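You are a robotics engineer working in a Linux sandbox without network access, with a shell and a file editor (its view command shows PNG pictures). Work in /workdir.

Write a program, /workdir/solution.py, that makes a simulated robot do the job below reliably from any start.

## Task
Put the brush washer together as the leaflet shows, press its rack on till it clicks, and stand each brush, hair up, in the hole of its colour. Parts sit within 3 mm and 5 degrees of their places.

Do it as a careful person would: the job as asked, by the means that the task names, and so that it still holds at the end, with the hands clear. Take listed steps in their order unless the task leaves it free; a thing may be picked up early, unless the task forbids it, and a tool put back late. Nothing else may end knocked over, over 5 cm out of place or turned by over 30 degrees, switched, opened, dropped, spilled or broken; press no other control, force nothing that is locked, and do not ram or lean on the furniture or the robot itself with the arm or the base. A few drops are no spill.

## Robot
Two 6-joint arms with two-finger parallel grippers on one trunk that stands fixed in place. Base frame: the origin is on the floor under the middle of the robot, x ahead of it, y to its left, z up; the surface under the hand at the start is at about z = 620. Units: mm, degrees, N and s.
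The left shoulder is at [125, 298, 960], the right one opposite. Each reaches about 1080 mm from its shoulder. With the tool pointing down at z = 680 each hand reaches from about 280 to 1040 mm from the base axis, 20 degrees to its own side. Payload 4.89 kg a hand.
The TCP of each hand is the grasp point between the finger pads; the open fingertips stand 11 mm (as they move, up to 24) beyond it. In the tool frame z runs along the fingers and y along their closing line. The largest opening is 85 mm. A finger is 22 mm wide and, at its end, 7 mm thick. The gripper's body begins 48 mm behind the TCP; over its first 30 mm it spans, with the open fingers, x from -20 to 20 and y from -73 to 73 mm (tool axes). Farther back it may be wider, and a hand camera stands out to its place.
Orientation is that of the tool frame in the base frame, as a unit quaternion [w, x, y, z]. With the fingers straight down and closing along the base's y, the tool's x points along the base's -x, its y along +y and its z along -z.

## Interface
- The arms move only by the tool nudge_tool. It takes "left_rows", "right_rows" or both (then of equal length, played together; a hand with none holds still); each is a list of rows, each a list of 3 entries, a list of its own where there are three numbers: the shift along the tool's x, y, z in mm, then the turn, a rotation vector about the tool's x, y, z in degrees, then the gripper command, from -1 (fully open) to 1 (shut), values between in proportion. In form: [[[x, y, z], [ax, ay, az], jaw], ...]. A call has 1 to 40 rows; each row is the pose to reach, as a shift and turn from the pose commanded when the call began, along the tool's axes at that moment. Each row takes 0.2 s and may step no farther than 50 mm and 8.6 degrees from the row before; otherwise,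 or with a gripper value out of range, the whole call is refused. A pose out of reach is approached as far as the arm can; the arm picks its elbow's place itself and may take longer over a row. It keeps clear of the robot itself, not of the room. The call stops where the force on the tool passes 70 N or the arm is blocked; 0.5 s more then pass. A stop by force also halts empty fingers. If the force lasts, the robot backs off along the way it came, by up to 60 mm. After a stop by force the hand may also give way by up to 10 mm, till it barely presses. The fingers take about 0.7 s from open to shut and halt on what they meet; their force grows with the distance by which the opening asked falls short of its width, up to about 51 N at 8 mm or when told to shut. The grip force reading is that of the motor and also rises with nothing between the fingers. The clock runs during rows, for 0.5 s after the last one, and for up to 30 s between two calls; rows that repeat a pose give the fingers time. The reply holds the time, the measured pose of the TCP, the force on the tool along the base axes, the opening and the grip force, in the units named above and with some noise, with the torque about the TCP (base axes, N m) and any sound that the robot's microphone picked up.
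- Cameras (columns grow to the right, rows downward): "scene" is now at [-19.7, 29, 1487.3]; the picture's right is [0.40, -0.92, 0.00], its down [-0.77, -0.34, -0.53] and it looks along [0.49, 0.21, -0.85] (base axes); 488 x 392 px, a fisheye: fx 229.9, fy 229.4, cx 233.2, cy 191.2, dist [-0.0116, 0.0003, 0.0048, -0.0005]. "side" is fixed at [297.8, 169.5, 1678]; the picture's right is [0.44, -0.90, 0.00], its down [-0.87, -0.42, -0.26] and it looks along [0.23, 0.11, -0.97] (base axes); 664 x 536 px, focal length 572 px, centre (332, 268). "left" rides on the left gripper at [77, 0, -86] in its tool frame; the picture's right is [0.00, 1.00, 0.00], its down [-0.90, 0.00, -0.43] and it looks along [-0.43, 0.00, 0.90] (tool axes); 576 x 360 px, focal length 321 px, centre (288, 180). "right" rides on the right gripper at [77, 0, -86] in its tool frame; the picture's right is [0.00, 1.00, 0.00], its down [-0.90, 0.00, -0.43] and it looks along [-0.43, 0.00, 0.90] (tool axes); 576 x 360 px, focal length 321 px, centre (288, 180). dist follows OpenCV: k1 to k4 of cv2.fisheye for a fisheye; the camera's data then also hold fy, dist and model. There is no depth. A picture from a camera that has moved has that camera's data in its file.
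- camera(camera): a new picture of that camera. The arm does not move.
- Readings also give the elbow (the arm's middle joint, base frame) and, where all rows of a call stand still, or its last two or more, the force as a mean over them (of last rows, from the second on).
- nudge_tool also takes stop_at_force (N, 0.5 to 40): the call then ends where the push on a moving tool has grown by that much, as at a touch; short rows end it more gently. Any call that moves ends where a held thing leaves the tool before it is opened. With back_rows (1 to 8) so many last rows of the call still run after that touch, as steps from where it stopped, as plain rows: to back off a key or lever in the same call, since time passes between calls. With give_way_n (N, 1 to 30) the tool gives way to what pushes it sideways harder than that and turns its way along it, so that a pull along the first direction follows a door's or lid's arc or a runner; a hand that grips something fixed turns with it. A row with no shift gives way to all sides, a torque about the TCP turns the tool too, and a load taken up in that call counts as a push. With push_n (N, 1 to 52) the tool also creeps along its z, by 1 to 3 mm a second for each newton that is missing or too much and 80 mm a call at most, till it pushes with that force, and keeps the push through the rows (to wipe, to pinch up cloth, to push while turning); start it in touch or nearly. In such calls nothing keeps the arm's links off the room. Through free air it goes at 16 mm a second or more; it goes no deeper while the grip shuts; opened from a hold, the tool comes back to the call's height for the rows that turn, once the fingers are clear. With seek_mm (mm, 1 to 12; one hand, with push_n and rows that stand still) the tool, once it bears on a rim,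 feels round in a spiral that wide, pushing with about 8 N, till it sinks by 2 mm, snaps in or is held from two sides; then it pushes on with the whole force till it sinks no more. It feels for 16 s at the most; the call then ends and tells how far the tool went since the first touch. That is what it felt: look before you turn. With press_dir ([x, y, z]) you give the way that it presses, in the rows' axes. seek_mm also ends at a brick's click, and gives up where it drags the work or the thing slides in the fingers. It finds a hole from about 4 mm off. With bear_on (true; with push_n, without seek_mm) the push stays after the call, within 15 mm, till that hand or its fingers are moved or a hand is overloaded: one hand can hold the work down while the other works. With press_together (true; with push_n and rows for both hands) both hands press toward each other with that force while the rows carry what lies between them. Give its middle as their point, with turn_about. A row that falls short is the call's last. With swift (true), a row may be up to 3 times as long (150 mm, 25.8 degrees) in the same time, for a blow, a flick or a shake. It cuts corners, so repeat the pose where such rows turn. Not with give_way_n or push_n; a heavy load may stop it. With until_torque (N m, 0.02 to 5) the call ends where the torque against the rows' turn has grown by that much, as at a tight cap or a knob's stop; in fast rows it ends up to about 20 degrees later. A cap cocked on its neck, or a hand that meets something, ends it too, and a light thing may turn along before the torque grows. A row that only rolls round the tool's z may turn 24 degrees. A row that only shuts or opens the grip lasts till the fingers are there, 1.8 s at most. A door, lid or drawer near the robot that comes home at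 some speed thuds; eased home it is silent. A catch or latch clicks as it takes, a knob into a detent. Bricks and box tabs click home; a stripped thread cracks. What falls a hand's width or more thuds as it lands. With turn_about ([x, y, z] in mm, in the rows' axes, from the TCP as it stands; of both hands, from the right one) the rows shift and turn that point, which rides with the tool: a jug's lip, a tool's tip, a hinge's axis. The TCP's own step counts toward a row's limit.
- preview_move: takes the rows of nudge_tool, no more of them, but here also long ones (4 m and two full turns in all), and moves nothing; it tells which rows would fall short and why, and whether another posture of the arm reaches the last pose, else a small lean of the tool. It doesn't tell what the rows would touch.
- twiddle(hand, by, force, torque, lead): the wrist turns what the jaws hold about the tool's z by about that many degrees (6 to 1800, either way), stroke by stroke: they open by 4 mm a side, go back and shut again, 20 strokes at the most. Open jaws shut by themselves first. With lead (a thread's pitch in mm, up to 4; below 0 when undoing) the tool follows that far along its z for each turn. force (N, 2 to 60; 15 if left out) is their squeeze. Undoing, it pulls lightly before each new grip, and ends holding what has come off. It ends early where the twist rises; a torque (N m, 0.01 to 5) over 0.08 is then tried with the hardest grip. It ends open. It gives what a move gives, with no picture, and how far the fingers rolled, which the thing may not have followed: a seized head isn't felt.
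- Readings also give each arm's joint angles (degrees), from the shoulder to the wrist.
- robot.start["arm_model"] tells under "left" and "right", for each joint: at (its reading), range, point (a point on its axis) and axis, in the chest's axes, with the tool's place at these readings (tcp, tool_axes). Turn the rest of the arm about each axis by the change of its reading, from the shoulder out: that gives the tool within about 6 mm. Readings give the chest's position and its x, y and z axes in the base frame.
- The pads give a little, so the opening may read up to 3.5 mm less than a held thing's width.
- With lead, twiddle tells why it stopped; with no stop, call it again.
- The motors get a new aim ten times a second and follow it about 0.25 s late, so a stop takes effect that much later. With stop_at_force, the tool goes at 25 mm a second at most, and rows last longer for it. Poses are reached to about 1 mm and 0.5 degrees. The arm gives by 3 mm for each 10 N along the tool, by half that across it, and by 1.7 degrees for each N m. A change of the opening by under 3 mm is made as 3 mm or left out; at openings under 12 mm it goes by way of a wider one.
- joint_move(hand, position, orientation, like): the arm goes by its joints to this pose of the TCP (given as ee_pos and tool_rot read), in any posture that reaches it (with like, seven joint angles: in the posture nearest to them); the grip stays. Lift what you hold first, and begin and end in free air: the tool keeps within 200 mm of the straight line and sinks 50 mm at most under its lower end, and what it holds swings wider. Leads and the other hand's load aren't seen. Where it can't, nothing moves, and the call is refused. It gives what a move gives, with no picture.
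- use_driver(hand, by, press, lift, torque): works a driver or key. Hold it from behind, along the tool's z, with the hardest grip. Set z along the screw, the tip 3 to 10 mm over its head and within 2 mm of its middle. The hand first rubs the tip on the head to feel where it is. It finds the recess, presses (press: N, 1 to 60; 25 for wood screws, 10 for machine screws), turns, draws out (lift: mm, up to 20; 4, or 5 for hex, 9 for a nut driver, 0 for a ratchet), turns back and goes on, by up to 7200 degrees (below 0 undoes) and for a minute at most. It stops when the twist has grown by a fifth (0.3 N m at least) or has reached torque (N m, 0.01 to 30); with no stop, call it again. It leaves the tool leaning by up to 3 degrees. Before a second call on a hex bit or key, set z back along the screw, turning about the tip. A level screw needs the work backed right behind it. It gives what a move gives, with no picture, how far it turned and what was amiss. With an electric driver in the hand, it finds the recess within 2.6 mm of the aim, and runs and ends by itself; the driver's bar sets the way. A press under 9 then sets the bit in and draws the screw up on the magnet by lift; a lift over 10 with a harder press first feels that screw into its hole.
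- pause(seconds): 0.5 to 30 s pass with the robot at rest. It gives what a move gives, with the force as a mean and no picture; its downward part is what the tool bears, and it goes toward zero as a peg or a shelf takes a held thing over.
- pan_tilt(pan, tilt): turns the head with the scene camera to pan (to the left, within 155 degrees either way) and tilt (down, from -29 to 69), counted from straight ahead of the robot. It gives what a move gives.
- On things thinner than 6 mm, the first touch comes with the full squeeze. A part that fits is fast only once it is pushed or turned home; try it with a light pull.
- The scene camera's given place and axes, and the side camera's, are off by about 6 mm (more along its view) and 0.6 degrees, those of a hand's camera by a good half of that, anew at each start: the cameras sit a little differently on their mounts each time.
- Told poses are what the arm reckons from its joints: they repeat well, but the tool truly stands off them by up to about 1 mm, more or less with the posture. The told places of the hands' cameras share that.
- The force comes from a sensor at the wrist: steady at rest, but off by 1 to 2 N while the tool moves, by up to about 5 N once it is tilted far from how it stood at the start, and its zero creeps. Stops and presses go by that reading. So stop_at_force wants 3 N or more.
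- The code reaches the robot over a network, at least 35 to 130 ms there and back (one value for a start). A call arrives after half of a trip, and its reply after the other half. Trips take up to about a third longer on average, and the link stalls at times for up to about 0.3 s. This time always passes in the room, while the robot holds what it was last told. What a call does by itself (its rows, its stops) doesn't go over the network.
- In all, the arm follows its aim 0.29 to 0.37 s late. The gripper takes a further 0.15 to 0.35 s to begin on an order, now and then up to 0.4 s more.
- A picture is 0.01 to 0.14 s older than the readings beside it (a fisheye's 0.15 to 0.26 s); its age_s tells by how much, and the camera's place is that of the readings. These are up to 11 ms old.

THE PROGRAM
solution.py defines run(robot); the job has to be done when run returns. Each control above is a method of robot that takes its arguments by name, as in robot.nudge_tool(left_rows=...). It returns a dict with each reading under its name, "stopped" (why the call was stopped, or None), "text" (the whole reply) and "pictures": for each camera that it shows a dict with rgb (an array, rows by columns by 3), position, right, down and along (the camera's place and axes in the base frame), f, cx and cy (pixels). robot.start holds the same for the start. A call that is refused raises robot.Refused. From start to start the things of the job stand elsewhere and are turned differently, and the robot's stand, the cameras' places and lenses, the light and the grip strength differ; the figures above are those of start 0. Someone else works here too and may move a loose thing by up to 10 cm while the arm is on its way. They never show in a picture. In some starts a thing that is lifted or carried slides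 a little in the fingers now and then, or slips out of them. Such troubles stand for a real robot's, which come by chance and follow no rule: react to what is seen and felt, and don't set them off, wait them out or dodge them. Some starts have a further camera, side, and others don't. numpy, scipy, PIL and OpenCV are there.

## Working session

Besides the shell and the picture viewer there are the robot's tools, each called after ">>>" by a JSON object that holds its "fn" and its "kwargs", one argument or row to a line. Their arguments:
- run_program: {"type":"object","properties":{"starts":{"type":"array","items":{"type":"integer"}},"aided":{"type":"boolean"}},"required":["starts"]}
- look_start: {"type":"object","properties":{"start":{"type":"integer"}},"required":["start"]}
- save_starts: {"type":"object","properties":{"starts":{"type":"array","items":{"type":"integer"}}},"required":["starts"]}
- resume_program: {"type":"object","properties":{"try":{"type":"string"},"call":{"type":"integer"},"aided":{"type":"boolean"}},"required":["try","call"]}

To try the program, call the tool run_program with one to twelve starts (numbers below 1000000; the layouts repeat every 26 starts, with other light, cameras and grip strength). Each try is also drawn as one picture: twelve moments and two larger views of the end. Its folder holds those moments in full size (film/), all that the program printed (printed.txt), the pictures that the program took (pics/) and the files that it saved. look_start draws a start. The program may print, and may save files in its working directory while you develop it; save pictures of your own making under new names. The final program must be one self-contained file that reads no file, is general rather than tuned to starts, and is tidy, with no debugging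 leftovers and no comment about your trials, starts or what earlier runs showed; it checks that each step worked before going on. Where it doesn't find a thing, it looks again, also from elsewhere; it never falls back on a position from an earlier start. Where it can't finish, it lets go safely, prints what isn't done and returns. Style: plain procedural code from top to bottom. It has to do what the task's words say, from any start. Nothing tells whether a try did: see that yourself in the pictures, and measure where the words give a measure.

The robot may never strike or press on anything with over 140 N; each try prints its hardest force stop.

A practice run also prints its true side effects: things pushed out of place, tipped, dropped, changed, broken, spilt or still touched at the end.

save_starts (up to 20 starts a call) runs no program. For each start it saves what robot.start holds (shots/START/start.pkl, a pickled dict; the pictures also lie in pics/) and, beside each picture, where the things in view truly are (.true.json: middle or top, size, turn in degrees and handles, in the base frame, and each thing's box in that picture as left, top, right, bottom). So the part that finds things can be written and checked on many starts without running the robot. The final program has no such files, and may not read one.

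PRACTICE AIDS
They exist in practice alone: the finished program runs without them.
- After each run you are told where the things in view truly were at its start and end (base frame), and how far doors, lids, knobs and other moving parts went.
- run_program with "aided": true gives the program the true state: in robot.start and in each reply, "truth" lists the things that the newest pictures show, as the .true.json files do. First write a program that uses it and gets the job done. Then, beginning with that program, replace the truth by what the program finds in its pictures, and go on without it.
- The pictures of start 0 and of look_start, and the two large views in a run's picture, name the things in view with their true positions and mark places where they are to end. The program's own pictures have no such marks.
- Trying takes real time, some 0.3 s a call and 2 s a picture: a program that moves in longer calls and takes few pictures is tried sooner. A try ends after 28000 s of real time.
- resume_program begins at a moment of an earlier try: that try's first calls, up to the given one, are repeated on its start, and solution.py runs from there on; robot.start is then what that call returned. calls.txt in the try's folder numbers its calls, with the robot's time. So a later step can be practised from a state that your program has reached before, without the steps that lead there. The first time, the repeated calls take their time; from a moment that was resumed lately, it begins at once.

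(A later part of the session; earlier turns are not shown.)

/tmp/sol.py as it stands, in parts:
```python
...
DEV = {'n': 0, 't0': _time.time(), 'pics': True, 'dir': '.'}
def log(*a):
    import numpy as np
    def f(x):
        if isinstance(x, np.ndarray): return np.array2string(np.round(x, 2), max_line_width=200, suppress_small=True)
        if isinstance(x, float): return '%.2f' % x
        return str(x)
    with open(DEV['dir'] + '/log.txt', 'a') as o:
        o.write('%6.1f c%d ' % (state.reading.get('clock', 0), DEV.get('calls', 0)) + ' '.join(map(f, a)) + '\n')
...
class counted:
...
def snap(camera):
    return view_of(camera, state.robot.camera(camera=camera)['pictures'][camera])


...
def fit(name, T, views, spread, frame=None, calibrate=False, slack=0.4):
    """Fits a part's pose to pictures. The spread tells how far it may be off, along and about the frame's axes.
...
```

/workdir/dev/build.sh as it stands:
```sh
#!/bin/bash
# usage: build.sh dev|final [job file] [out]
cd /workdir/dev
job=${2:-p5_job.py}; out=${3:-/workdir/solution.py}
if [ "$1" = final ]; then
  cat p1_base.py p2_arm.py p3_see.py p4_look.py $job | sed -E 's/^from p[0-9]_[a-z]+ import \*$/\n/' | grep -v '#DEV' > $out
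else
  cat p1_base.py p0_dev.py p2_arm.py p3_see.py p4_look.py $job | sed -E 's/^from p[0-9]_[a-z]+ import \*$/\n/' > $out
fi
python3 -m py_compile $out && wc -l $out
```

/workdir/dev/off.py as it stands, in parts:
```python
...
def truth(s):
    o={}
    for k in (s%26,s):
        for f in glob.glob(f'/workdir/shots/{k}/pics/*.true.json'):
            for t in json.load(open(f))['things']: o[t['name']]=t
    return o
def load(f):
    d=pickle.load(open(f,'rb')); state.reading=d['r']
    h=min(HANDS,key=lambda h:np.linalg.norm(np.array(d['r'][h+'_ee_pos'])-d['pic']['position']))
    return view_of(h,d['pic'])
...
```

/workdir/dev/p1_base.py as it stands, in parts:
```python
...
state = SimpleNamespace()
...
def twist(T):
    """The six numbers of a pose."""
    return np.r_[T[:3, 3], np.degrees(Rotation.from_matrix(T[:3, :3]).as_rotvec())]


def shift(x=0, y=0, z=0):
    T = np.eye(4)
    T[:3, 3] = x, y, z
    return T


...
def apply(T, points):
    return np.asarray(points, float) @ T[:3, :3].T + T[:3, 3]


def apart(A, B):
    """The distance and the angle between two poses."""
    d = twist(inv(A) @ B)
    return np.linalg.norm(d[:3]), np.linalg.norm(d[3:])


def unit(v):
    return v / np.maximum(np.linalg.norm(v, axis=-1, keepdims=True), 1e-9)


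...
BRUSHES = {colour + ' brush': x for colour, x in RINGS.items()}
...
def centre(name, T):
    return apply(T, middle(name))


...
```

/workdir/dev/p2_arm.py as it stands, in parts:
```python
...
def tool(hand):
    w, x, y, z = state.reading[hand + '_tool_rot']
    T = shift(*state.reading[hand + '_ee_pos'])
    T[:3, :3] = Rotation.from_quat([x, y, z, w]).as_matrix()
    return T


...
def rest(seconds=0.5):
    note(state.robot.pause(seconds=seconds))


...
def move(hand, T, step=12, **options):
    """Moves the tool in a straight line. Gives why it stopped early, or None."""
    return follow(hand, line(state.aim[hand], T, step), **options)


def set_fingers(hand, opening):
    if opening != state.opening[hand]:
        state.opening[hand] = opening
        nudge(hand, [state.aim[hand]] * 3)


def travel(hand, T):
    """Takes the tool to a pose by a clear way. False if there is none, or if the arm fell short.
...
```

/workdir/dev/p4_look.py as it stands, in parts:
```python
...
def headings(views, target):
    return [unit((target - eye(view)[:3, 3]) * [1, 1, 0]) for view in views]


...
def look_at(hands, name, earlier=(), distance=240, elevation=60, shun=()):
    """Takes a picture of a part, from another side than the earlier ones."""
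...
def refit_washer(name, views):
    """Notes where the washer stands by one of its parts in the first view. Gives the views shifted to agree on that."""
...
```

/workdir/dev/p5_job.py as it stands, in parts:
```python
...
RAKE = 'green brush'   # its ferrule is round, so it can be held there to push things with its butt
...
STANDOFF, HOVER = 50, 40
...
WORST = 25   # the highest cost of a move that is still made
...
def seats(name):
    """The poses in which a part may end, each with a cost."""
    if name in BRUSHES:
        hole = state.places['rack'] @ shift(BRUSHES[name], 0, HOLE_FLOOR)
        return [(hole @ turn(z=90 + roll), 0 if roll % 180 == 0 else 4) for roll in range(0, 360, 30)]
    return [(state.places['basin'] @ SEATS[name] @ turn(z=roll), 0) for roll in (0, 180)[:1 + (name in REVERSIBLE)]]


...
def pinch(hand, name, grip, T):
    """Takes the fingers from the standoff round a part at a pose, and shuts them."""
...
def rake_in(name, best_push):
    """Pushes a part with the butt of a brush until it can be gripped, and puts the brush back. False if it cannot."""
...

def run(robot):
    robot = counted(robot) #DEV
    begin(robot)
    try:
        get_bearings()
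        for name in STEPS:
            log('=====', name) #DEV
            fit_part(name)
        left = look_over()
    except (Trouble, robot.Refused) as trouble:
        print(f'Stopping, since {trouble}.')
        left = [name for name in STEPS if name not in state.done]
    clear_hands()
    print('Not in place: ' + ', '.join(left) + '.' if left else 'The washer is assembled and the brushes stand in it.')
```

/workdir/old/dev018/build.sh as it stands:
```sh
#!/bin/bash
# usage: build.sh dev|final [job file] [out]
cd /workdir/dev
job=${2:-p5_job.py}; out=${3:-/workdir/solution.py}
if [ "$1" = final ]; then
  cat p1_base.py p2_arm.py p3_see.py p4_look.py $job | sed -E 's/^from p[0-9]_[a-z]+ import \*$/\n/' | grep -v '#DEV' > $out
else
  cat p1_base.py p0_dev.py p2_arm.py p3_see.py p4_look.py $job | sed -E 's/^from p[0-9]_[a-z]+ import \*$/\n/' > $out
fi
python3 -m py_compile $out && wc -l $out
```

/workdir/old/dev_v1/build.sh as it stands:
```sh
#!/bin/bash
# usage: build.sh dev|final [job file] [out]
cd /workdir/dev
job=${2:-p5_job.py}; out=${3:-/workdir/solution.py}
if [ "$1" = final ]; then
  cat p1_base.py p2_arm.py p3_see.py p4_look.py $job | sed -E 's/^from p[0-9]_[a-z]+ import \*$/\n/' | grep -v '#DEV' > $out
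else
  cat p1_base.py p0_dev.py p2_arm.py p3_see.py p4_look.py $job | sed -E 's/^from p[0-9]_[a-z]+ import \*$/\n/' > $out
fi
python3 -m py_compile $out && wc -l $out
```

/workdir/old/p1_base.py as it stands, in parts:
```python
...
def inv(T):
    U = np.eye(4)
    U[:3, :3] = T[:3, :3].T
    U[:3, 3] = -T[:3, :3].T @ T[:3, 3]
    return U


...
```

```bash
cd /workdir; for s in 341 344 347 354 359; do echo == $s; grep -E "STANCE|RELEASED" runs/035_start$s/log.txt | python3 -c "
import sys,re
for l in sys.stdin:
    l=re.sub(r'\s+',' ',l.strip()).replace('[ ','[').replace(' ]',']')
    if 'RELEASED' in l: rel=l.split('RELEASED')[1].strip(); continue
    w=l.split(' ',3)[3].replace(' brush','')
    w=re.sub(r' abs.*ang',' ang',w)
    print(w,'| rel',' '.join('%.1f'%float(x) for x in rel.strip('[]').split()[:5]))
"; done
```

```text
== 341
red 4 0.99 butt [-0.71 -0.1 -0.47] mouth [-0.11 -0.4] mid [0.33 -0.61] 0.70 ang 90.05 | rel -0.5 -0.4 0.4 -0.1 -0.0
red 3 0.98 butt [0.71 1.29 -0.24] mouth [-1.07 -1.28] mid [-2.37 -3.14] 3.93 ang 88.84 | rel 0.2 0.0 0.3 0.1 0.1
red 2 0.98 butt [2.27 -0.35 -0.42] mouth [-1.14 0.23] mid [-3.61 0.65] 3.67 ang 90.23 | rel -0.3 -0.2 0.6 -0.2 0.1
red 1 0.95 butt [1.96 0.5 -0.49] mouth [-1.28 1.37] mid [-3.63 2.] 4.14 ang 87.82 | rel -0.5 -0.2 0.3 -0.2 0.0
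red 0 0.98 butt [1.18 -0.2 -0.41] mouth [-1.12 -1.25] mid [-2.79 -2.01] 3.44 ang 89.77 | rel -0.2 -0.0 1.0 0.1 0.1
yellow 4 0.96 butt [-0.6 0.41 -0.38] mouth [-0.89 0.44] mid [-1.1 0.47] 1.20 ang 90.10 | rel -0.7 0.1 1.5 0.2 0.0
yellow 3 1.00 butt [-0.16 0.17 -0.19] mouth [1.54 -0.68] mid [2.78 -1.3] 3.07 ang 90.10 | rel -0.3 -0.2 1.8 -0.1 0.2
yellow 2 0.98 butt [0.15 0.51 -0.15] mouth [-1.35 -1.45] mid [-2.44 -2.88] 3.77 ang 90.57 | rel 0.2 -0.0 1.1 0.1 0.1
yellow 1 0.96 butt [0.58 0.45 -0.17] mouth [-1.18 0.66] mid [-2.46 0.8] 2.59 ang 90.00 | rel -0.1 0.3 1.4 0.1 0.2
yellow 0 0.96 butt [0.48 -0.51 -0.18] mouth [-1.35 1.47] mid [-2.68 2.9] 3.95 ang 90.26 | rel 0.1 -0.3 1.0 0.1 -0.0
green 4 0.96 butt [-0.79 0.19 -0.6] mouth [0.16 0.08] mid [0.85 0.] 0.85 ang 90.23 | rel -0.8 0.1 1.2 0.2 0.2
green 3 0.99 butt [0.56 -0.04 -0.47] mouth [-1.27 1.28] mid [-2.59 2.24] 3.42 ang 90.18 | rel -0.0 -0.4 0.2 -0.1 -0.0
green 2 1.00 butt [0.87 0.09 -0.7] mouth [0.96 -0.25] mid [1.03 -0.5] 1.15 ang 90.19 | rel 0.2 -0.5 0.2 -0.3 0.1
== 344
red 4 0.97 butt [0.01 -0.03 -0.54] mouth [-1. -1.35] mid [-1.73 -2.3] 2.88 ang 89.40 | rel 0.1 0.5 1.8 0.0 -0.2
red 3 0.97 butt [0.22 -0.32 -0.5] mouth [-1.13 1.17] mid [-2.11 2.25] 3.09 ang 89.28 | rel 0.2 -0.1 0.3 0.0 -0.0
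red 2 0.95 butt [0.32 -0.53 -0.59] mouth [-1.06 1.4] mid [-2.07 2.79] 3.48 ang 89.40 | rel -0.1 -0.1 0.3 -0.2 0.0
red 1 0.97 butt [1.9 -0.86 -0.35] mouth [-1.09 -0.31] mid [-3.25 0.09] 3.25 ang 89.85 | rel -0.5 0.0 0.6 -0.0 -0.1
red 0 0.97 butt [-0.63 -0.91 -0.59] mouth [-0.8 -1.04] mid [-0.93 -1.13] 1.47 ang 89.57 | rel -1.4 -0.5 0.6 0.2 0.4
yellow 4 0.97 butt [-0.36 0.67 -0.38] mouth [-0.1 0.54] mid [0.08 0.45] 0.45 ang 89.98 | rel 0.1 0.2 1.6 0.0 0.0
yellow 3 1.00 butt [0.12 -1.53 -0.37] mouth [-1.49 1.47] mid [-2.66 3.65] 4.52 ang 89.84 | rel -0.6 -0.4 0.6 -0.3 0.3
yellow 2 1.00 butt [0.96 -0.43 -0.01] mouth [-1.3 -0.55] mid [-2.95 -0.64] 3.01 ang 104.48 | rel 0.5 -0.1 0.4 0.1 -0.3
yellow 1 1.00 butt [1.03 -0.51 -0.3] mouth [-1.3 1.35] mid [-2.98 2.7] 4.02 ang 90.50 | rel 0.4 0.1 1.2 0.2 -0.1
yellow 0 1.00 butt [0.18 -0.49 -0.28] mouth [-1.45 1.52] mid [-2.63 2.98] 3.98 ang 90.51 | rel 0.2 0.0 1.3 0.0 0.1
green 4 0.97 butt [-0.66 -0.37 -0.49] mouth [-0.77 -0.44] mid [-0.86 -0.49] 0.99 ang 89.71 | rel -0.0 -0.1 0.5 -0.1 0.1
green 3 0.98 butt [0.36 0.66 -0.54] mouth [1.58 -1.24] mid [2.47 -2.62] 3.60 ang 90.63 | rel 0.3 0.4 1.3 0.1 -0.1
green 2 0.98 butt [-0.14 0.87 -2.03] mouth [-1.08 -1.11] mid [-1.76 -2.55] 3.10 ang 90.02 | rel -0.3 0.1 0.8 0.1 0.0
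green 1 0.98 butt [-0.4 -0.16 -0.66] mouth [-0.53 -0.29] mid [-0.63 -0.39] 0.74 ang 89.73 | rel -0.4 0.1 -0.5 -0.0 -0.1
== 347
red 4 0.97 butt [-0.52 0.55 -0.39] mouth [1.35 -1.31] mid [2.72 -2.65] 3.79 ang 88.78 | rel -0.2 0.4 0.6 -0.1 -0.1
red 3 0.96 butt [0.32 0.26 -1.17] mouth [0.33 0.16] mid [0.33 0.09] 0.34 ang 87.62 | rel -0.3 -0.0 0.8 0.1 0.2
yellow 4 1.00 butt [-0.95 -0.12 -0.44] mouth [-0.6 1.47] mid [-0.35 2.62] 2.64 ang 88.93 | rel -1.3 0.2 0.3 -0.1 0.2
yellow 3 1.00 butt [-0.06 -0.82 -0.25] mouth [-1.46 1.47] mid [-2.47 3.13] 3.99 ang 88.68 | rel -0.0 -0.0 0.5 -0.3 -0.1
yellow 2 1.00 butt [0.34 0.13 -0.45] mouth [0.46 -0.09] mid [0.56 -0.24] 0.61 ang 88.49 | rel -0.5 -0.1 1.8 -0.0 -0.1
green 4 0.97 butt [-1.52 0.16 -0.49] mouth [-0.64 -1.45] mid [-0. -2.62] 2.62 ang 88.92 | rel -1.1 0.4 0.5 0.0 0.2
green 3 0.98 butt [0.81 -0.61 -1.62] mouth [-1.09 0.24] mid [-2.47 0.86] 2.61 ang 89.05 | rel 0.1 -0.3 0.5 0.1 -0.1
green 2 0.97 butt [0.51 0.73 -0.45] mouth [0.49 1.16] mid [0.47 1.48] 1.55 ang 89.12 | rel 0.5 1.0 -0.1 0.1 -0.2
== 354
red 4 0.63 butt [0.57 3.81 0.91] mouth [-1.58 2.21] mid [-3.13 1.06] 3.31 ang 89.05 | rel 0.6 0.3 0.3 0.1 0.1
red 3 0.77 butt [0.02 -2.06 -2.35] mouth [0.46 -1.45] mid [0.77 -1.01] 1.27 ang 90.58 | rel -0.1 0.1 1.9 -0.0 -0.1
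yellow 4 1.00 butt [-0.35 -0.09 -0.24] mouth [-0.76 -0.29] mid [-1.06 -0.43] 1.15 ang 75.73 | rel 0.1 0.4 2.2 -0.2 -0.0
yellow 3 1.00 butt [-0.71 -0.94 -0.28] mouth [1.49 1.37] mid [3.09 3.05] 4.34 ang 91.05 | rel 0.1 -0.2 0.5 0.0 0.1
yellow 2 0.96 butt [-0.23 1.27 -0.26] mouth [1.79 -1.45] mid [3.25 -3.43] 4.73 ang 91.11 | rel 0.1 1.3 0.6 0.4 0.1
yellow 1 0.97 butt [-0.91 -0.73 -0.38] mouth [-0.93 0.01] mid [-0.94 0.56] 1.09 ang 90.53 | rel -0.3 -0.4 1.7 0.2 0.1
green 4 0.97 butt [-0.2 -1.4 -0.7] mouth [-1.19 1.21] mid [-1.91 3.11] 3.65 ang 75.51 | rel -0.4 0.1 0.4 -0.1 0.0
green 3 0.98 butt [0.53 -0.04 -0.72] mouth [0.75 -1.22] mid [0.91 -2.08] 2.27 ang 91.47 | rel -0.7 0.2 0.3 0.1 0.1
== 359
red 4 0.97 butt [-0.03 0.74 -0.41] mouth [-1.26 -0.9] mid [-2.15 -2.09] 3.00 ang 89.36 | rel -0.2 0.5 0.8 0.1 -0.2
red 3 0.96 butt [1.32 0.45 -0.49] mouth [-1.03 0.75] mid [-2.73 0.98] 2.90 ang 89.97 | rel 0.1 0.5 0.4 0.0 0.0
red 2 0.97 butt [0.55 0.05 -0.47] mouth [-0.3 0.04] mid [-0.92 0.03] 0.92 ang 88.67 | rel 0.3 -0.2 0.7 -0.0 -0.0
yellow 4 1.00 butt [-0.37 0.25 -0.33] mouth [-1.36 0.27] mid [-2.08 0.28] 2.10 ang 89.59 | rel -0.1 0.1 0.6 -0.0 -0.2
yellow 3 1.00 butt [0.78 0.77 -0.23] mouth [1.36 0.84] mid [1.79 0.88] 1.99 ang 88.93 | rel 0.3 0.8 0.6 0.4 -0.1
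green 4 0.99 butt [0.33 0.57 -0.66] mouth [1.35 -1.35] mid [2.09 -2.74] 3.45 ang 90.33 | rel 0.1 0.6 2.5 -0.1 -0.2
green 3 0.98 butt [1.35 0.12 -0.64] mouth [-1.08 0.49] mid [-2.84 0.75] 2.94 ang 89.39 | rel 0.5 0.2 1.1 0.1 -0.4
green 2 0.99 butt [0.13 0.15 -0.66] mouth [0.86 -0.08] mid [1.4 -0.25] 1.42 ang 90.41 | rel 0.3 -0.1 1.2 -0.1 -0.2
```

```bash
cd /workdir
awk '/===== comb/{f=1} f' runs/035_start357/log.txt | grep -vE "  fit|snap|way |look " | cut -c1-170 | head -48; sed -n '/pushing a part to where/,/putting parts in/p' dev/p5_job.py
```

```text
 523.3 c181 ===== comb
 523.3 c181 seated? comb [108.41 -78.75 -61.53  -0.02   0.36 -88.59]
 528.2 c182 nudge left 18 {} off 0.60 0.30 [-0.1  0.7  0.3] 14.90 [-88.  10. 110. 120.  90. -88.] 
 531.7 c183 nudge right 9 {} off 0.40 0.20 [ 0.1 -0.4  0.4] 85.00 [ 60.  68.  42. 110.  64. -90.] 
 532.7 c185 spot []
 532.7 c185 inspect comb 1 0.94 [-136.58  125.93   -1.23    0.06   -0.49   90.99]
 539.2 c186 nudge right 26 {} off 0.30 0.10 [ 0.7 -0.6  0. ] 85.00 [ 63.  36.  94. 153.  78. -24.] 
 540.2 c188 spot []
 540.2 c188 inspect comb 2 0.92 [-136.49  125.44   -1.08   -0.16   -0.54   91.06]
 540.2 c188 seated? comb [106.88 -80.66 -59.87  -0.36   0.12 -89.03]
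 540.2 c188 bare push right 16.98 [8.0, 9.2, 9.5, 10.5, 10.9, 11.1, 11.8, 11.9, 14.7, 16.3, 17.0, 17.5]
 576.1 c189 nudge right 25 {} off 0.90 0.10 [ 0.9 -0.2  0.4] 85.00 [  35.   65.   42.  104.   78. -100.] 
 577.2 c191 spot []
 577.2 c191 inspect green brush 1 0.89 [-119.35 -331.56   20.19   -0.89   91.47    0.89]
 586.3 c192 nudge right 40 {} off 0.70 0.40 [ 0.8 -0.1 -0.1] 85.00 [ 38.  65.  42. 106.  84.  12.] 
 592.2 c193 nudge right 26 {} off 0.70 0.30 [0.1 0.1 0. ] 85.00 [ 39.  64.  42. 106.  88.  84.] 
 593.3 c195 spot []
 593.3 c195 inspect green brush 2 0.97 [-128.63 -330.73   18.89    0.05   89.7    -0.08]
 593.3 c195 pick green brush left 19.44 [ -8.49   0.   152.   127.28   0.   127.28] 27
 605.9 c196 nudge right 33 {} off 0.80 0.30 [ 0.1 -0.5 -0.3] 85.00 [-25. -15. 120. 105.  90. -25.] 
 607.6 c197 nudge left 3 {} off 0.50 0.30 [-0.3  0.7  0.5] 26.70 [-88.  10. 110. 120.  90. -88.] 
 614.0 c198 nudge left 27 {} off 0.80 0.30 [-0.2  0.8  0.1] 26.70 [ -17.   21.  100.  121.   90. -124.] 
 618.4 c199 nudge left 18 {} off 0.50 0.20 [ 0.1 -0.1  0.1] 26.70 [   2.   42.  103.  146.   90. -133.] 
 620.6 c202 nudge left 1 {} off 1.00 0.10 [0.5 0.9 0.7] 26.70 [   2.   42.  103.  146.   90. -133.] 
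 623.3 c203 nudge left 10 {'stop_at_force': 6} off 0.40 0.10 [-1.2  0.4  0.7] 26.70 [   2.   47.  103.  150.   90. -133.] 
 625.2 c204 nudge left 6 {'stop_at_force': 4} off 0.50 0.10 [-0.3  0.3  0.1] 26.70 [   2.   48.  103.  151.   90. -133.] 
 625.2 c204 arrived [-0.03  0.23 -0.45 -0.03  0.03  0.07]
 627.2 c205 nudge left 3 {} off 0.30 0.20 [-0.7  2.2  0.4] 9.70 [   2.   48.  103.  151.   90. -133.] 
 630.1 c206 nudge left 11 {'stop_at_force': 30} off 0.60 0.10 [-0.4 -0.5 -0.6] 9.70 [   2.   42.  103.  146.   90. -133.] 
 630.1 c206 push left comb [-136.6   221.72    2.53   -0.04   49.76   85.01] [ 60.01 -60.2    0.  ]
 652.0 c207 nudge left 40 {'stop_at_force': 16} off 1.40 0.20 [0.7 1.2 0.9] 9.20 [-33.  31. 132. 184. 123. -97.] 
 667.2 c208 nudge left 30 {'stop_at_force': 16} off 1.00 0.30 [4.  1.4 0.1] 9.20 [ -48.   34.  156.  178.  150. -112.] 
 670.8 c209 nudge left 14 {'stop_at_force': 5} off 0.70 0.40 [2.9 0.9 0.4] 9.20 [ -48.   46.  154.  189.  149. -112.] 
 676.1 c210 nudge left 23 {'stop_at_force': 5} off 0.90 0.40 [ 3.2  2.  -0.4] 9.20 [-30.  33. 146. 144. 142. -83.] 
 677.3 c211 nudge left 2 {} off 0.50 0.20 [3.5 0.4 0.6] 9.20 [-32.  33. 147. 146. 142. -85.] 
 680.6 c212 nudge left 13 {'stop_at_force': 10} off 0.20 0.20 [ 4.3  1.1 -0.6] 9.20 [-32.  18. 147. 131. 142. -85.] 
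 693.6 c213 nudge left 40 {'stop_at_force': 16} off 0.60 0.20 [1.5 1.3 0.8] 8.90 [-20.  -4. 151. 139. 112.   4.] 
 699.5 c214 nudge left 26 {'stop_at_force': 16} off 0.40 0.50 [0.4 0.6 0.8] 8.90 [-16.  -3. 155. 146. 101. 114.] 
 700.7 c215 nudge left 2 {'stop_at_force': 16} off 0.50 0.30 [0.  0.4 0.6] 8.90 [-16.  -3. 155. 146. 100. 119.] 
 701.7 c217 spot []
 701.7 c217 inspect comb 1 0.95 [-138.33   47.3     1.05   -0.1     0.08   91.12]
 708.2 c218 nudge left 27 {'stop_at_force': 16} off 0.20 0.40 [ 1.  -0.1  0.3] 8.90 [-37. -16. 155. 132.  93. -10.] 
 714.2 c219 nudge left 26 {'stop_at_force': 16} off 0.70 0.20 [-0.3  0.5 -0.6] 8.90 [ -58.  -28.  155.  117.   84. -140.] 
 715.5 c220 nudge left 3 {'stop_at_force': 16} off 0.30 0.20 [-0.6  0.  -0.6] 8.90 [ -60.  -29.  155.  116.   84. -150.] 
 716.6 c222 spot []
 716.6 c222 inspect comb 2 0.87 [-138.26   48.08   -0.1     0.07    0.02   91.13]
 716.6 c222 push left comb [-138.25  142.28   -1.24  -77.58  -65.2   138.96] [ 60.01 -60.2    0.  ]
 752.8 c223 nudge left 27 {'stop_at_force': 16} off 0.30 0.30 [ 1.3  1.  -0.8] 8.90 [-36. -14. 148. 111.  95. -22.] 
# ---------------------------------------------------------------- pushing a part to where it can be gripped

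SHUT_FINGERS = SimpleNamespace(pose=DOWN @ shift(z=-fingertip(0)), width=0)   # as if they held a rod up to their tips
RUN_UP, LONGEST_PUSH = 6, 85


def pick_cost(name, T, stages):
    return next((cost for stage in stages for cost, _ in pick_options(name, T, *stage, 2)), np.inf)


def better_places(name):
    """Free, straight shifts that let a part be gripped, or else bring a far one nearer. The cheapest come first."""
    T, bare, stages, found = state.places[name], surroundings(without=[name]), list(planners(name))[:2], []
    here = centre(name, T)

    def room(step):
        return gap_to_things(carry(shift(z=5) @ shift(*step) @ T, part_balls(name)), bare)

    least = min(room([0]) - 0.5, 2)
    for heading in range(0, 360, 15):
        steps = np.outer(range(5, 261, 5), (state.board @ turn(z=heading))[:3, 0])
        steps = list(itertools.takewhile(lambda step: room(step) > least and inset(here + step, TABLE) > 40, steps))
        for step in [steps[k] for k in {3, 6, 11, 19, 27, 35, 43, len(steps) - 1} if 2 < k < len(steps)]:
            cost, gain = pick_cost(name, shift(*step) @ T, stages), np.hypot(*here[:2]) - np.hypot(*(here + step)[:2])
            if cost == np.inf and gain > 50 and np.hypot(*here[:2]) > 750:
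                cost = 2 * WORST - gain / 20
            over_edge = inset(here, BOARD[0]) > 0 and inset(here + step, BOARD[0]) < 12
            found.append((cost + np.linalg.norm(step) / 100 + 8 * over_edge, step))
    return sorted((entry for entry in found if entry[0] < np.inf), key=lambda entry: entry[0])


def way_back(balls, others, way):
    """How far balls that meet others have to go back along a way to be clear of them by the run-up."""
    between = others[:, :3] - balls[:, None, :3]
    along = between @ way
    inside = (balls[:, 3:] + others[:, 3] + RUN_UP) ** 2 - (between ** 2).sum(-1) + along ** 2
    return (np.sqrt(inside[inside > 0]) - along[inside > 0]).max(initial=0)


def push_planner(name, goals):
    """Gives a function that tells the cost of a push with the end of a rod, the rod's first pose and the part's shift.

    The rod is a brush in some grip, or else the shut fingers. The scrub plate is pushed by its handle.
    """
    T, full, bare = state.places[name], surroundings(), surroundings(without=[name])
    goals = [(cost, step * min(LONGEST_PUSH / np.linalg.norm(step), 1)) for cost, step in goals[:12]]
    part, by_handle = carry(T, part_balls(name)), name == 'scrub plate' and T[2, 2] > 0.9
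    aim = apply(T, [0, 26.4, 15]) if by_handle else np.r_[centre(name, T)[:2], part[:, 2].min() + 2]

    def best_push(hand, grip, rake=None):
        rod = part_balls(rake) if rake else carry(grip.pose, hand_balls(0)[hand_balls(0)[:, 2] > 0])
        options = []
        for heading, lean, roll in itertools.product(range(0, 360, 10), (0, 15, 30, 45, 60, 72, 80), range(0, 360, 45)):
            R = turn(z=heading) @ turn(y=lean) @ turn(z=roll)
            R = shift(*aim - [0, 0, (apply(R, rod[:, :3])[:, 2] - rod[:, 3]).min()]) @ R
            for beyond in (50, 40, 30, 20) if by_handle else [0]:
                U = shift(*-beyond * R[:2, 2]) @ R
                if leaning(U @ grip.pose) < np.inf and solve(hand, U @ grip.pose) is not None:
                    options += [(cost + leaning(U @ grip.pose) - beyond / 10, (U, step)) for cost, step in goals
                                if abs(unit(step) @ R[:3, 2]) < (0.2 if by_handle else 0.55)]

        def first_pose(U, step):
            return shift(*-unit(step) * way_back(carry(U, rod), part, unit(step))) @ U

        def extra(option):
            start, way = first_pose(*option), option[1] + RUN_UP * unit(option[1])
            stations = [(shift(z=up) @ start, full) for up in (0, HOVER)]
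            stations += [(shift(*way * k / 5) @ start, bare) for k in range(5, 0, -1)]
            if any(gap_to_things(carry(U, rod), world) < 0.5 for U, world in stations):
                return np.inf
            return tightness(hand, [(U @ grip.pose, grip.width, None, world) for U, world in stations])

        cost, option = next(cheapest(sorted(options, key=lambda entry: entry[0])[:4000], extra, 10), (np.inf, None))
        return (cost, first_pose(*option), option[1]) if option else [cost]

    return best_push


def push(hand, name, start, step):
    """Lowers the shut fingers, or the brush that they hold, beside a part and pushes it along."""
    P, run_up = start @ (grip_of(hand) if state.held[hand] else SHUT_FINGERS).pose, RUN_UP * unit(step)
    log('push', hand, name, twist(inv(state.board) @ start), step) #DEV
    make_room(hand)
    set_fingers(hand, 0)
    if not travel(hand, shift(z=HOVER) @ P) or move(hand, P, 3, stop_at_force=5):
        raise Trouble(f'the {hand} hand could not get down beside the {name}')
    move(hand, shift(*run_up + step) @ P, 4, stop_at_force=5)
    state.places[name] = shift(*(tool(hand) - P)[:2, 3] - run_up[:2]) @ state.places[name]
    move(hand, shift(*-run_up) @ state.aim[hand], 4)
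    move(hand, shift(z=HOVER + SAG) @ state.aim[hand], 5, stop_at_force=10)


def rake_in(name, best_push):
    """Pushes a part with the butt of a brush until it can be gripped, and puts the brush back. False if it cannot."""
    def onward(hand, grip):
        return best_push(hand, grip, RAKE) if grip.pose[2, 3] > HANDLE[-1, 0] else [np.inf]

    inspect(RAKE)
    if name not in state.places:
        raise Trouble(f'the {name} was no longer where it had been')
    T = state.places[RAKE]
    hand = fetch(RAKE, itertools.islice(pick_options(RAKE, T, ON_END[:1], onward, 6), 4))
    if not hand:
        return False
    for _ in range(5):
        _, *plan = best_push(hand, grip_of(hand), RAKE)
        if not plan:
            break
        before = centre(name, state.places[name])
        push(hand, name, *plan)
        inspect(name)
        missed = np.linalg.norm(centre(name, state.places[name]) - before) < 3
        if missed or pick_cost(name, state.places[name], list(planners(name))[:2]) < np.inf:
            break
        best_push = push_planner(name, better_places(name))
    set_down(hand, T)
    return True


def bring_within_reach(name):
    """Pushes a part that cannot be gripped where it is: with the shut fingers, or, if they do badly, with a brush."""
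    goals = better_places(name)
    best_push = push_planner(name, goals)
    cost, *plan, hand = min(([*best_push(hand, SHUT_FINGERS), hand] for hand in HANDS), key=lambda entry: entry[0])
    log('bare push', hand, float(cost), [round(float(goal[0]), 1) for goal in goals[:12]]) #DEV
    if goals and name != RAKE and cost > goals[0][0] + 8 and rake_in(name, best_push):
        return
    if not plan:
        raise Trouble(f'there was no way to pick up the {name}')
    push(hand, name, *plan)


# ---------------------------------------------------------------- putting parts in
```

View /workdir/runs/035_start357/film.png

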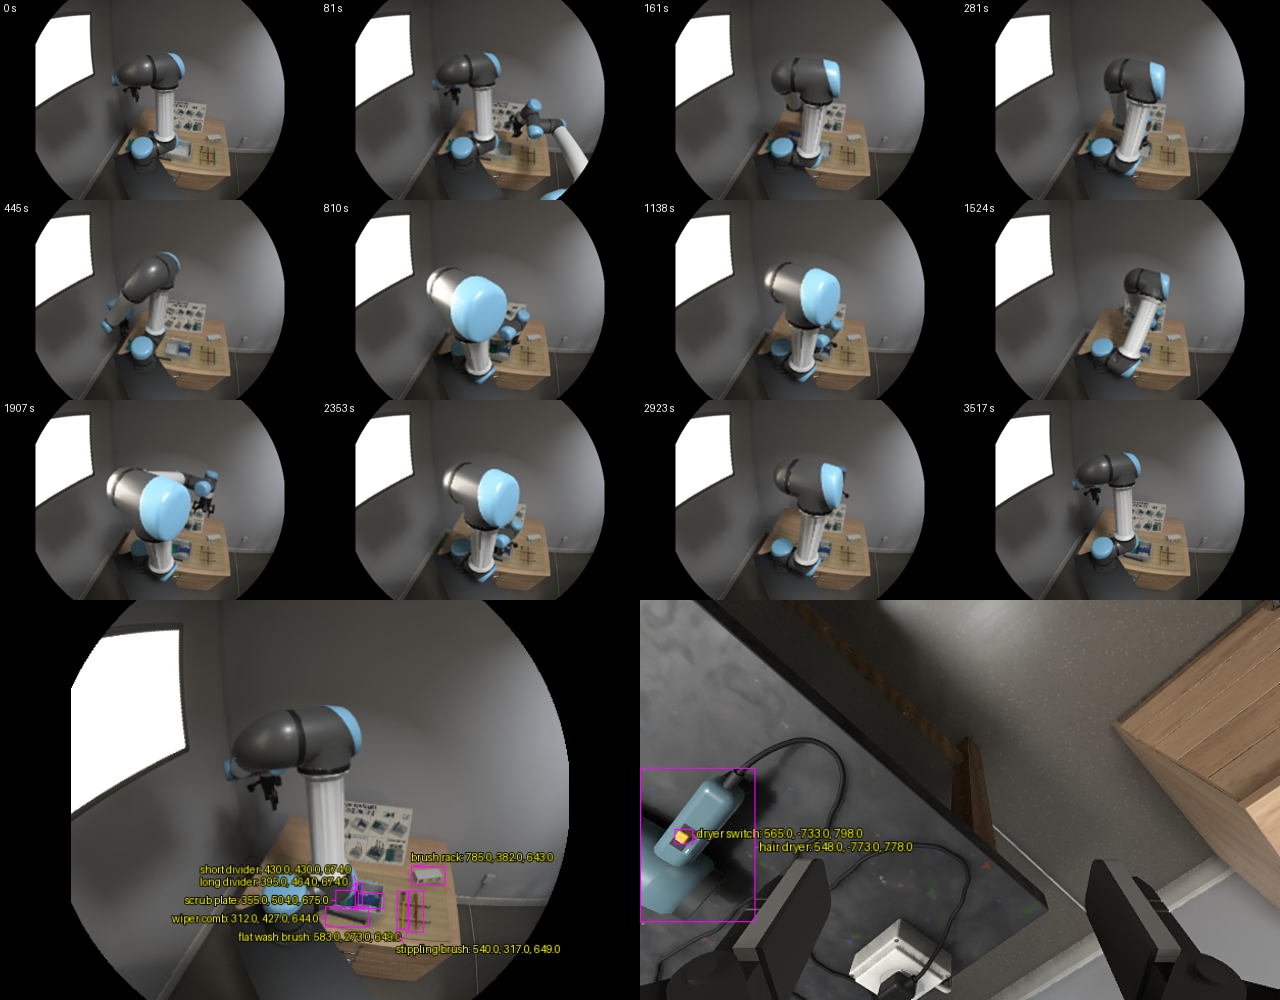

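```bash
cd /workdir && awk '$1>716 && $1<900' runs/035_start357/log.txt | grep -vE "  fit|snap|spot" | cut -c1-210 | sed 's/nudge //; s/stop_at_force/saf/' | head -32; sed -n '/^def nudge/,/^def move/p' dev/p2_arm.py; grep -n "bare push\|push left\|push right\|pick comb" runs/027_start227/log.txt | cut -c1-150
```

```text
 716.6 c221 look left comb 300
 716.6 c222 inspect comb 2 0.87 [-138.26   48.08   -0.1     0.07    0.02   91.13]
 716.6 c222 push left comb [-138.25  142.28   -1.24  -77.58  -65.2   138.96] [ 60.01 -60.2    0.  ]
 716.6 c222 way left 3 25
 752.8 c223 left 27 {'saf': 16} off 0.30 0.30 [ 1.3  1.  -0.8] 8.90 [-36. -14. 148. 111.  95. -22.] 
 762.6 c224 left 27 {'saf': 16} off 0.70 0.10 [ 3.2  0.8 -0.1] 8.90 [-16.  24. 149. 125.  97.  59.] 
 766.2 c225 left 14 {'saf': 5} off 0.70 0.20 [2.8 1.5 0.7] 8.90 [-16.  34. 148. 135.  97.  59.] 
 771.5 c226 left 23 {'saf': 5} off 0.10 0.10 [ 2.9  0.9 -0.5] 8.90 [ -3.  35. 136. 123.  87.  68.] 
 772.6 c227 left 2 {} off 0.20 0.10 [ 3.   0.1 -1. ] 8.90 [ -4.  35. 137. 124.  88.  68.] 
 775.8 c228 left 12 {'saf': 10} off 0.50 0.10 [ 2.3  1.  -1.3] 8.90 [ -4.  23. 137. 113.  88.  68.] 
 775.8 c228 way left 4 25
 785.1 c229 left 30 {'saf': 16} off 0.50 0.20 [0.8 0.6 0.6] 8.90 [ -4.   5. 145. 142.  99. 132.] 
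 786.2 c230 look left comb 240
 786.2 c231 inspect comb 1 0.62 [-131.8   -25.35   80.88   72.19   67.28  -76.91]
 786.2 c231 way left 3 25
 810.2 c232 left 29 {'saf': 16} off 0.60 0.20 [0.7 0.5 0.5] 8.90 [-13.  -7. 145. 137.  96.  16.] 
 816.1 c233 left 26 {'saf': 16} off 0.50 0.20 [0.6 0.4 0.2] 8.90 [ -23.  -11.  144.  126.   87. -102.] 
 819.1 c234 left 11 {'saf': 16} off 0.60 0.10 [ 0.6  0.7 -0.4] 8.90 [ -26.  -12.  144.  122.   83. -147.] 
 820.1 c235 look left comb 240
 820.1 c236 inspect comb 2 0.56 [-100.02   18.58   86.59  -41.75   -7.74  -80.81]
 820.1 c236 way left 2 25
 836.5 c237 left 11 {'saf': 16} off 1.00 0.10 [-0.9  0.2  0.2] 8.90 [ -43.  -36.  132.   96.   90. -133.] 
 837.6 c238 look left None 400
 837.6 c239 way left 2 25
 846.9 c240 left 11 {'saf': 16} off 0.30 0.30 [-0.2  0.6  0.1] 8.90 [ -57.  -26.  154.  119.   83. -147.] 
 847.9 c241 look left comb 300
 847.9 c242 inspect comb 1 0.98 [-131.26   39.93    0.6     0.73   -0.33  -93.72]
 847.9 c242 way left 2 25
 854.5 c243 left 27 {'saf': 16} off 0.60 0.20 [0.6 0.7 0.1] 8.90 [-37. -15. 154. 131.  92. -19.] 
 860.4 c244 left 26 {'saf': 16} off 0.60 0.30 [0.8 1.  0.9] 8.90 [-18.  -4. 155. 145. 100. 109.] 
 861.7 c245 left 3 {'saf': 16} off 0.30 0.10 [0.6 0.8 1.2] 8.90 [-17.  -3. 155. 146. 101. 119.] 
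 862.8 c246 look left comb 240
def nudge(hand, poses, **options):
    """One call that takes the tool through these poses. Gives why it stopped early, or None."""
    jaw = 1 - 2 * state.opening[hand] / OPEN
    steps = [twist(inv(state.aim[hand]) @ T).tolist() for T in poses]
    reading = state.robot.nudge_tool(**{hand + '_rows': [[d[:3], d[3:], jaw] for d in steps]}, **options)
    state.reading = reading; log('nudge', hand, len(poses), options, 'off', *np.round(apart(poses[-1], tool(hand)), 1), force(hand), width(hand), joints(hand).round(), remarks()) #DEV
    note(reading)
    distance, angle = apart(poses[-1], tool(hand))
    unloaded = np.linalg.norm(force(hand)) < 5
    lost = reading['stopped'] or 'push_n' in options or unloaded and (distance > 1.8 or angle > 0.8)
    state.aim[hand] = tool(hand) if lost else poses[-1] @ pose(0.3 * twist(inv(poses[-1]) @ tool(hand)))
    return reading['stopped']


def follow(hand, poses, **options):
    """Takes the tool through any number of poses. Gives why it stopped early, or None."""
    while poses:
        count = len(list(itertools.takewhile(lambda T: apart(state.aim[hand], T)[1] < 110, poses[:40])))
        stopped = nudge(hand, poses[:count], **options)
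        poses = poses[count:]
        if stopped or poses and apart(state.aim[hand], poses[0])[1] > 8:
            return stopped or 'it fell short'
    return None


def line(A, B, step):
    d = twist(inv(A) @ B)
    count = int(np.ceil(max(np.linalg.norm(d[:3]) / step, np.linalg.norm(d[3:]) / 5, 1)))
    return [A @ pose(d * k / count) for k in range(1, count + 1)]


def move(hand, T, step=12, **options):
378: 547.1 c197 bare push right 14.74 [6.9, 8.8, 10.2, 12.4, 12.6, 13.1, 14.1, 14.4, 14.9, 15.2, 15.2, 15.8]
379: 547.1 c197 push right comb [-137.28   27.48    7.88   24.67  -17.33   19.38] [-60.27  59.93   0.  ]
401: 611.6 c210 pick comb left 16.96 [  58.63    0.     29.24   -0.   -126.     -0.  ] 26
445: 696.0 c239 pick comb left 5.50 [   4.98    0.     19.86   -0.   -144.     -0.  ] 26
```

```bash
cd /workdir && grep -H "bare push" runs/*/log.txt | cut -c6-120 | grep -v 035_start357 | head -24; awk '$1>862 && $1<1100' runs/035_start357/log.txt | grep -E "TROUBLE|push|stopped|pick|inspect|slip" | cut -c1-200 | sed 's/nudge //; s/stop_at_force/saf/' | head -14
```

```text
025_start148/log.txt: 422.2 c154 bare push left -0.42 [1.8, 1.8, 1.8, 1.8, 1.8, 1.8, 1.9, 2.0, 2.0, 2.0, 2.0, 2.0]
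025_start164/log.txt: 413.6 c148 bare push left inf [8.3, 8.5, 9.2, 15.5, 15.7, 15.8, 15.9, 16.0, 16.2, 16.3, 16.3,
025_start175/log.txt: 522.9 c194 bare push right 14.40 [6.8, 8.9, 10.7, 12.3, 12.4, 12.8, 13.7, 13.9, 14.1, 15.8, 1
026_start196/log.txt: 345.5 c138 bare push left inf [15.4, 15.4, 15.6, 15.7, 15.8, 16.0, 16.1, 16.1, 16.2, 16.4, 16
026_start199/log.txt: 637.2 c221 bare push left inf [4.9, 5.1, 5.1, 5.2, 5.3, 5.5, 5.8, 6.1, 6.2, 6.2, 6.4, 6.7]
026_start199/log.txt:1346.1 c339 bare push left 7.91 [4.7, 4.7, 4.8, 5.3, 5.4, 5.6, 5.6, 5.8, 5.8, 5.8, 6.2, 6.6]
027_start216/log.txt: 355.5 c139 bare push left inf [8.1, 15.3, 15.5, 15.7, 15.7, 15.7, 15.8, 15.8, 15.9, 16.1, 16.
027_start222/log.txt: 337.1 c138 bare push left inf [8.7, 9.2, 9.4, 19.7, 44.4, 44.7, 45.6, 46.0, 46.2, 46.8, 47.1,
027_start222/log.txt: 677.3 c212 bare push right 6.35 [3.9, 6.5, 6.7, 6.9, 7.4, 7.4, 7.6, 7.6, 7.6, 7.8, 7.9, 8.1]
027_start225/log.txt: 630.6 c225 bare push left inf [5.0, 5.1, 5.3, 5.6, 5.8, 6.3, 6.3, 6.4, 6.8, 7.1, 7.7, 7.8]
027_start227/log.txt: 547.1 c197 bare push right 14.74 [6.9, 8.8, 10.2, 12.4, 12.6, 13.1, 14.1, 14.4, 14.9, 15.2, 1
035_start347/log.txt: 717.9 c259 bare push right 23.43 [19.3, 19.7, 19.8, 20.0, 20.0, 20.1, 20.2, 20.4, 20.5, 20.5,
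 862.8 c247 inspect comb 2 0.94 [-132.     39.28   -0.65    0.64   -0.39  -93.73]
 862.8 c247 push left comb [-132.17  136.09   -2.07  -77.58  -65.2   138.96] [ 60.01 -60.2    0.  ]
 923.3 c255 inspect comb 1 0.32 [-171.34  -45.04   31.39 -149.55   35.56  -14.84]
 958.0 c261 inspect comb 1 0.97 [-125.56   33.47   -0.48    0.12   -0.46   81.1 ]
 981.0 c265 inspect comb 2 0.96 [-125.44   32.05    1.51   -0.17   -0.     81.21]
 981.0 c265 push left comb [-125.46  116.72    0.26  -77.58  -65.2   138.96] [ 60.01 -60.2    0.  ]
1059.8 c274 inspect comb 1 0.36 [-84.28 -37.94   2.3   32.25   8.9   12.05]
```

```bash
cd /workdir && python3 - <<'E'
p='dev/p5_job.py'; s=open(p).read()
s=s.replace("if goals and name != RAKE and cost > goals[0][0] + 8 and rake_in(name, best_push):","if goals and name != RAKE and cost > max(goals[0][0] + 8, WORST) and rake_in(name, best_push):")
s=s.replace("missed = np.linalg.norm(centre(name, state.places[name]) - before) < 3\n","missed = np.linalg.norm(centre(name, state.places[name]) - before) < np.linalg.norm(plan[1]) / 5\n")
open(p,'w').write(s)
x=s[:s.index('def run(robot):')]+'''
def run(robot):
    import pickle, glob
    (cam, pic), = robot.start['pictures'].items()
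    for f in open('/workdir/dev/cands.txt').read().split():
        c, p, keep = pickle.load(open(f, 'rb'))
        if np.allclose(p['position'], pic['position'], atol=0.01): break
    else: raise SystemExit('no state')
    DEV['pics'] = False
    vars(state).update(keep); state.robot = counted(robot)
    hand, name = cam, next(n for n in BRUSHES if n not in state.done)
    number = min(range(12), key=lambda n: apart(seats(name)[n][0], state.places[name])[1])
    seat = lambda: seats(name)[number][0]
    grip = SimpleNamespace(pose=state.taken[hand], width=state.spans[hand], opening=state.spans[hand] + 9)
    variants = eval(open('/workdir/dev/variants.txt').read())
    variant = None
    for k in range(8 * len(variants) + 1):
      try:
        front = snap(hand)
        ahead = headings([front], seat()[:3, 3])[0]
        views = refit_washer('rack', [front, look_at([hand], name, elevation=38, shun=[ahead, -ahead])])
        result = fit(name, seat(), views, (2, 2, 4, 2, 2, 2))
        stance = inv(seat()) @ result.pose
        if variant: log('RES', repr((variant, np.round(np.r_[stance[:2, 3], apply(stance, [0, 0, 56.5])[:2], centre(name, stance)[:2], rel[:5]], 2).tolist())))
        state.places[name] = result.pose
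        set_fingers(hand, grip.opening)
        travel(hand, result.pose @ grip.pose @ shift(z=-STANDOFF))
        rest()
        refit_washer('rack', [snap(hand)])
        pinch(hand, name, grip, seat() @ stance)
        variant = variants[k % len(variants)]
        bias, lift, stages = variant
        back = unit(-tool(hand)[:3, 2] * [1, 1, 0])
        move(hand, shift(*back * bias) @ seat() @ shift(z=stance[2, 3] + lift) @ state.taken[hand], 1, stop_at_force=4)
        move(hand, state.aim[hand])
        state.places[name], state.held[hand] = tool(hand) @ state.held[hand][1], None
        rel = twist(inv(seat()) @ state.places[name])
        for w in stages: set_fingers(hand, state.spans[hand] + w)
        move(hand, state.aim[hand] @ shift(z=-STANDOFF), 8)
        rest()
      except Trouble as t:
        log('TROUBLE', t); print(t); break
'''
open('dev/x_rel2.py','w').write(x)
import re
out=[]
for st,nm in ((341,'red'),(344,'yellow'),(347,'green')):
    L=open(f'runs/035_start{st}/log.txt').read().split('\n')
    i=next(i for i,l in enumerate(L) if f'left {nm} brush' in l and 'look' not in l and 'pick' not in l)
    l=next(l for l in L[i:] if ' snap ' in l); c=int(l.split()[1][1:]); print(st,l)
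    out.append(f'/workdir/runs/035_start{st}/c{c:03d}.pkl')
open('dev/cands.txt','w').write('\n'.join(out))
E
echo "[(0.8,1.4,(9,)), (0.8,1.4,(2,9)), (0.8,0,(2,9)), (0.8,1.4,(-2.5,1,9)), (0.8,4,(9,)), (0.8,0,(-2.5,1,9))]" > dev/variants.txt
cat > dev/rel_sum.py <<'E'
import sys,glob,collections,numpy as np
D=collections.defaultdict(list)
for pat in sys.argv[1:]:
  for f in glob.glob(f'/workdir/runs/{pat}*/log.txt'):
    for l in open(f):
        if ' RES ' in l: v,r=eval(l.split(' RES ')[1]); D[v].append(r)
for v,r in D.items():
    r=np.array(r); m=np.hypot(r[:,4],r[:,5])
    print(v,'n',len(r),'<2.5: %.2f <3: %.2f'%((m<2.5).mean(),(m<3).mean()),'butt',r[:,:2].mean(0).round(1),r[:,:2].std(0).round(1),'slide',(r[:,:2]-r[:,6:8]).mean(0).round(1),(r[:,:2]-r[:,6:8]).std(0).round(1),'mid x',r[:,4].mean().round(1),np.sort(m).round(1)[::max(len(m)//8,1)])
E
dev/build.sh dev x_rel2.py; cat dev/cands.txt
```

```text
341  863.9 c325 snap right cpu 60.85
344 1074.9 c433 snap right cpu 60.90
347 1617.1 c564 snap right cpu 212.69
2067 /workdir/solution.py
/workdir/runs/035_start341/c325.pkl
/workdir/runs/035_start344/c433.pkl
/workdir/runs/035_start347/c564.pkl
```

>>> {"fn": "resume_program", "kwargs": {
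  "try": "035_start341",
  "call": 325
}}

```text
start 341: the program crashed; ended at 865 s after 0 calls; force stops 0; side effects: none; picture: runs/036_start341/film.png
truly, at the start (base frame, mm): long divider middle [668.0, 140.0, 672.0], turned 180.0 degrees; short divider middle [583.0, 140.0, 672.0], turned -90.0 degrees; scrub plate middle [655.0, 305.0, 670.0], turned 125.0 degrees; wiper comb middle [424.0, 101.0, 644.0], turned -9.0 degrees; flat wash brush middle [555.0, -371.0, 649.0], turned -90.0 degrees; stippling brush middle [555.0, -309.0, 649.0], turned -90.0 degrees; pointed brush middle [555.0, -431.0, 649.0], turned -90.0 degrees; brush rack middle [502.0, -491.0, 646.0], turned 172.0 degrees; brush basin middle [588.0, -100.0, 664.0], turned -90.0 degrees; washer parts board middle [588.0, -100.0, 635.0], turned -90.0 degrees
truly, at the end (base frame, mm): long divider middle [558.0, -104.0, 674.0], turned -90.0 degrees; short divider middle [558.0, -153.0, 674.0], turned 89.0 degrees; scrub plate middle [558.0, -47.0, 675.0], turned -90.0 degrees; wiper comb middle [558.0, -56.0, 702.0], turned -90.0 degrees; flat wash brush middle [671.0, -50.0, 740.0], turned -79.0 degrees; stippling brush middle [555.0, -309.0, 649.0], turned -90.0 degrees; pointed brush middle [555.0, -431.0, 649.0], turned -90.0 degrees; brush rack middle [671.0, -102.0, 667.0], turned -90.0 degrees; brush basin middle [588.0, -101.0, 664.0], turned -90.0 degrees; washer parts board middle [588.0, -100.0, 635.0], turned -90.0 degrees; top plan chest drawer middle [669.0, -100.0, 532.0], slid to 0.0 (shut 0.0, open 613.0); brush washer leaflet middle [907.0, -43.0, 753.0], turned -84.0 degrees; second plan chest drawer middle [669.0, -100.0, 431.0],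 slid to 0.0 (shut 0.0, open 613.0)
truly, parts that move: top plan chest drawer slides from 0 (shut) to 613 (open) mm: 0 at the start, 0 to 0 on the way, 0 at the end; second plan chest drawer slides from 0 (shut) to 613 (open) mm: 0 at the start, 0 to 0 on the way, 0 at the end; third plan chest drawer slides from 0 (shut) to 613 (open) mm: 0 at the start, 0 to 0 on the way, 0 at the end
no state
```

>>> {"fn": "resume_program", "kwargs": {
  "try": "035_start344",
  "call": 433
}}

```text
start 344: the program crashed; ended at 1075 s after 0 calls; force stops 0; side effects: none; picture: runs/037_start344/film.png
truly, at the start (base frame, mm): long divider middle [718.0, 240.0, 672.0], turned -180.0 degrees; short divider middle [633.0, 240.0, 672.0], turned -90.0 degrees; scrub plate middle [636.0, 396.0, 670.0], turned -9.0 degrees; wiper comb middle [503.0, 312.0, 644.0], turned -141.0 degrees; flat wash brush middle [606.0, -271.0, 649.0], turned -90.0 degrees; stippling brush middle [605.0, -209.0, 649.0], turned -90.0 degrees; pointed brush middle [606.0, -331.0, 649.0], turned -90.0 degrees; brush rack middle [797.0, -316.0, 646.0], turned -4.0 degrees; brush basin middle [638.0, 0.0, 664.0], turned -90.0 degrees
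truly, at the end (base frame, mm): long divider middle [608.0, -3.0, 674.0], turned -90.0 degrees; short divider middle [608.0, -52.0, 674.0], turned -90.0 degrees; scrub plate middle [608.0, 54.0, 675.0], turned -90.0 degrees; wiper comb middle [609.0, 44.0, 702.0], turned 90.0 degrees; flat wash brush middle [720.0, 50.0, 740.0], turned -79.0 degrees; stippling brush middle [721.0, 0.0, 740.0], turned -101.0 degrees; pointed brush middle [606.0, -331.0, 649.0], turned -90.0 degrees; brush rack middle [721.0, -1.0, 667.0], turned -90.0 degrees; brush basin middle [638.0, 0.0, 664.0], turned -90.0 degrees; washer parts board middle [638.0, 0.0, 635.0], turned -90.0 degrees; top plan chest drawer middle [719.0, 0.0, 532.0], slid to 0.0 (shut 0.0, open 613.0); brush washer leaflet middle [953.0, 29.0, 753.0], turned -79.0 degrees; second plan chest drawer middle [719.0, 0.0, 431.0], slid to 0.0 (shut 0.0, open 613.0)
truly, parts that move: top plan chest drawer slides from 0 (shut) to 613 (open) mm: 0 at the start, 0 to 0 on the way, 0 at the end; second plan chest drawer slides from 0 (shut) to 613 (open) mm: 0 at the start, 0 to 0 on the way, 0 at the end; third plan chest drawer slides from 0 (shut) to 613 (open) mm: 0 at the start, 0 to 0 on the way, 0 at the end
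no state
```

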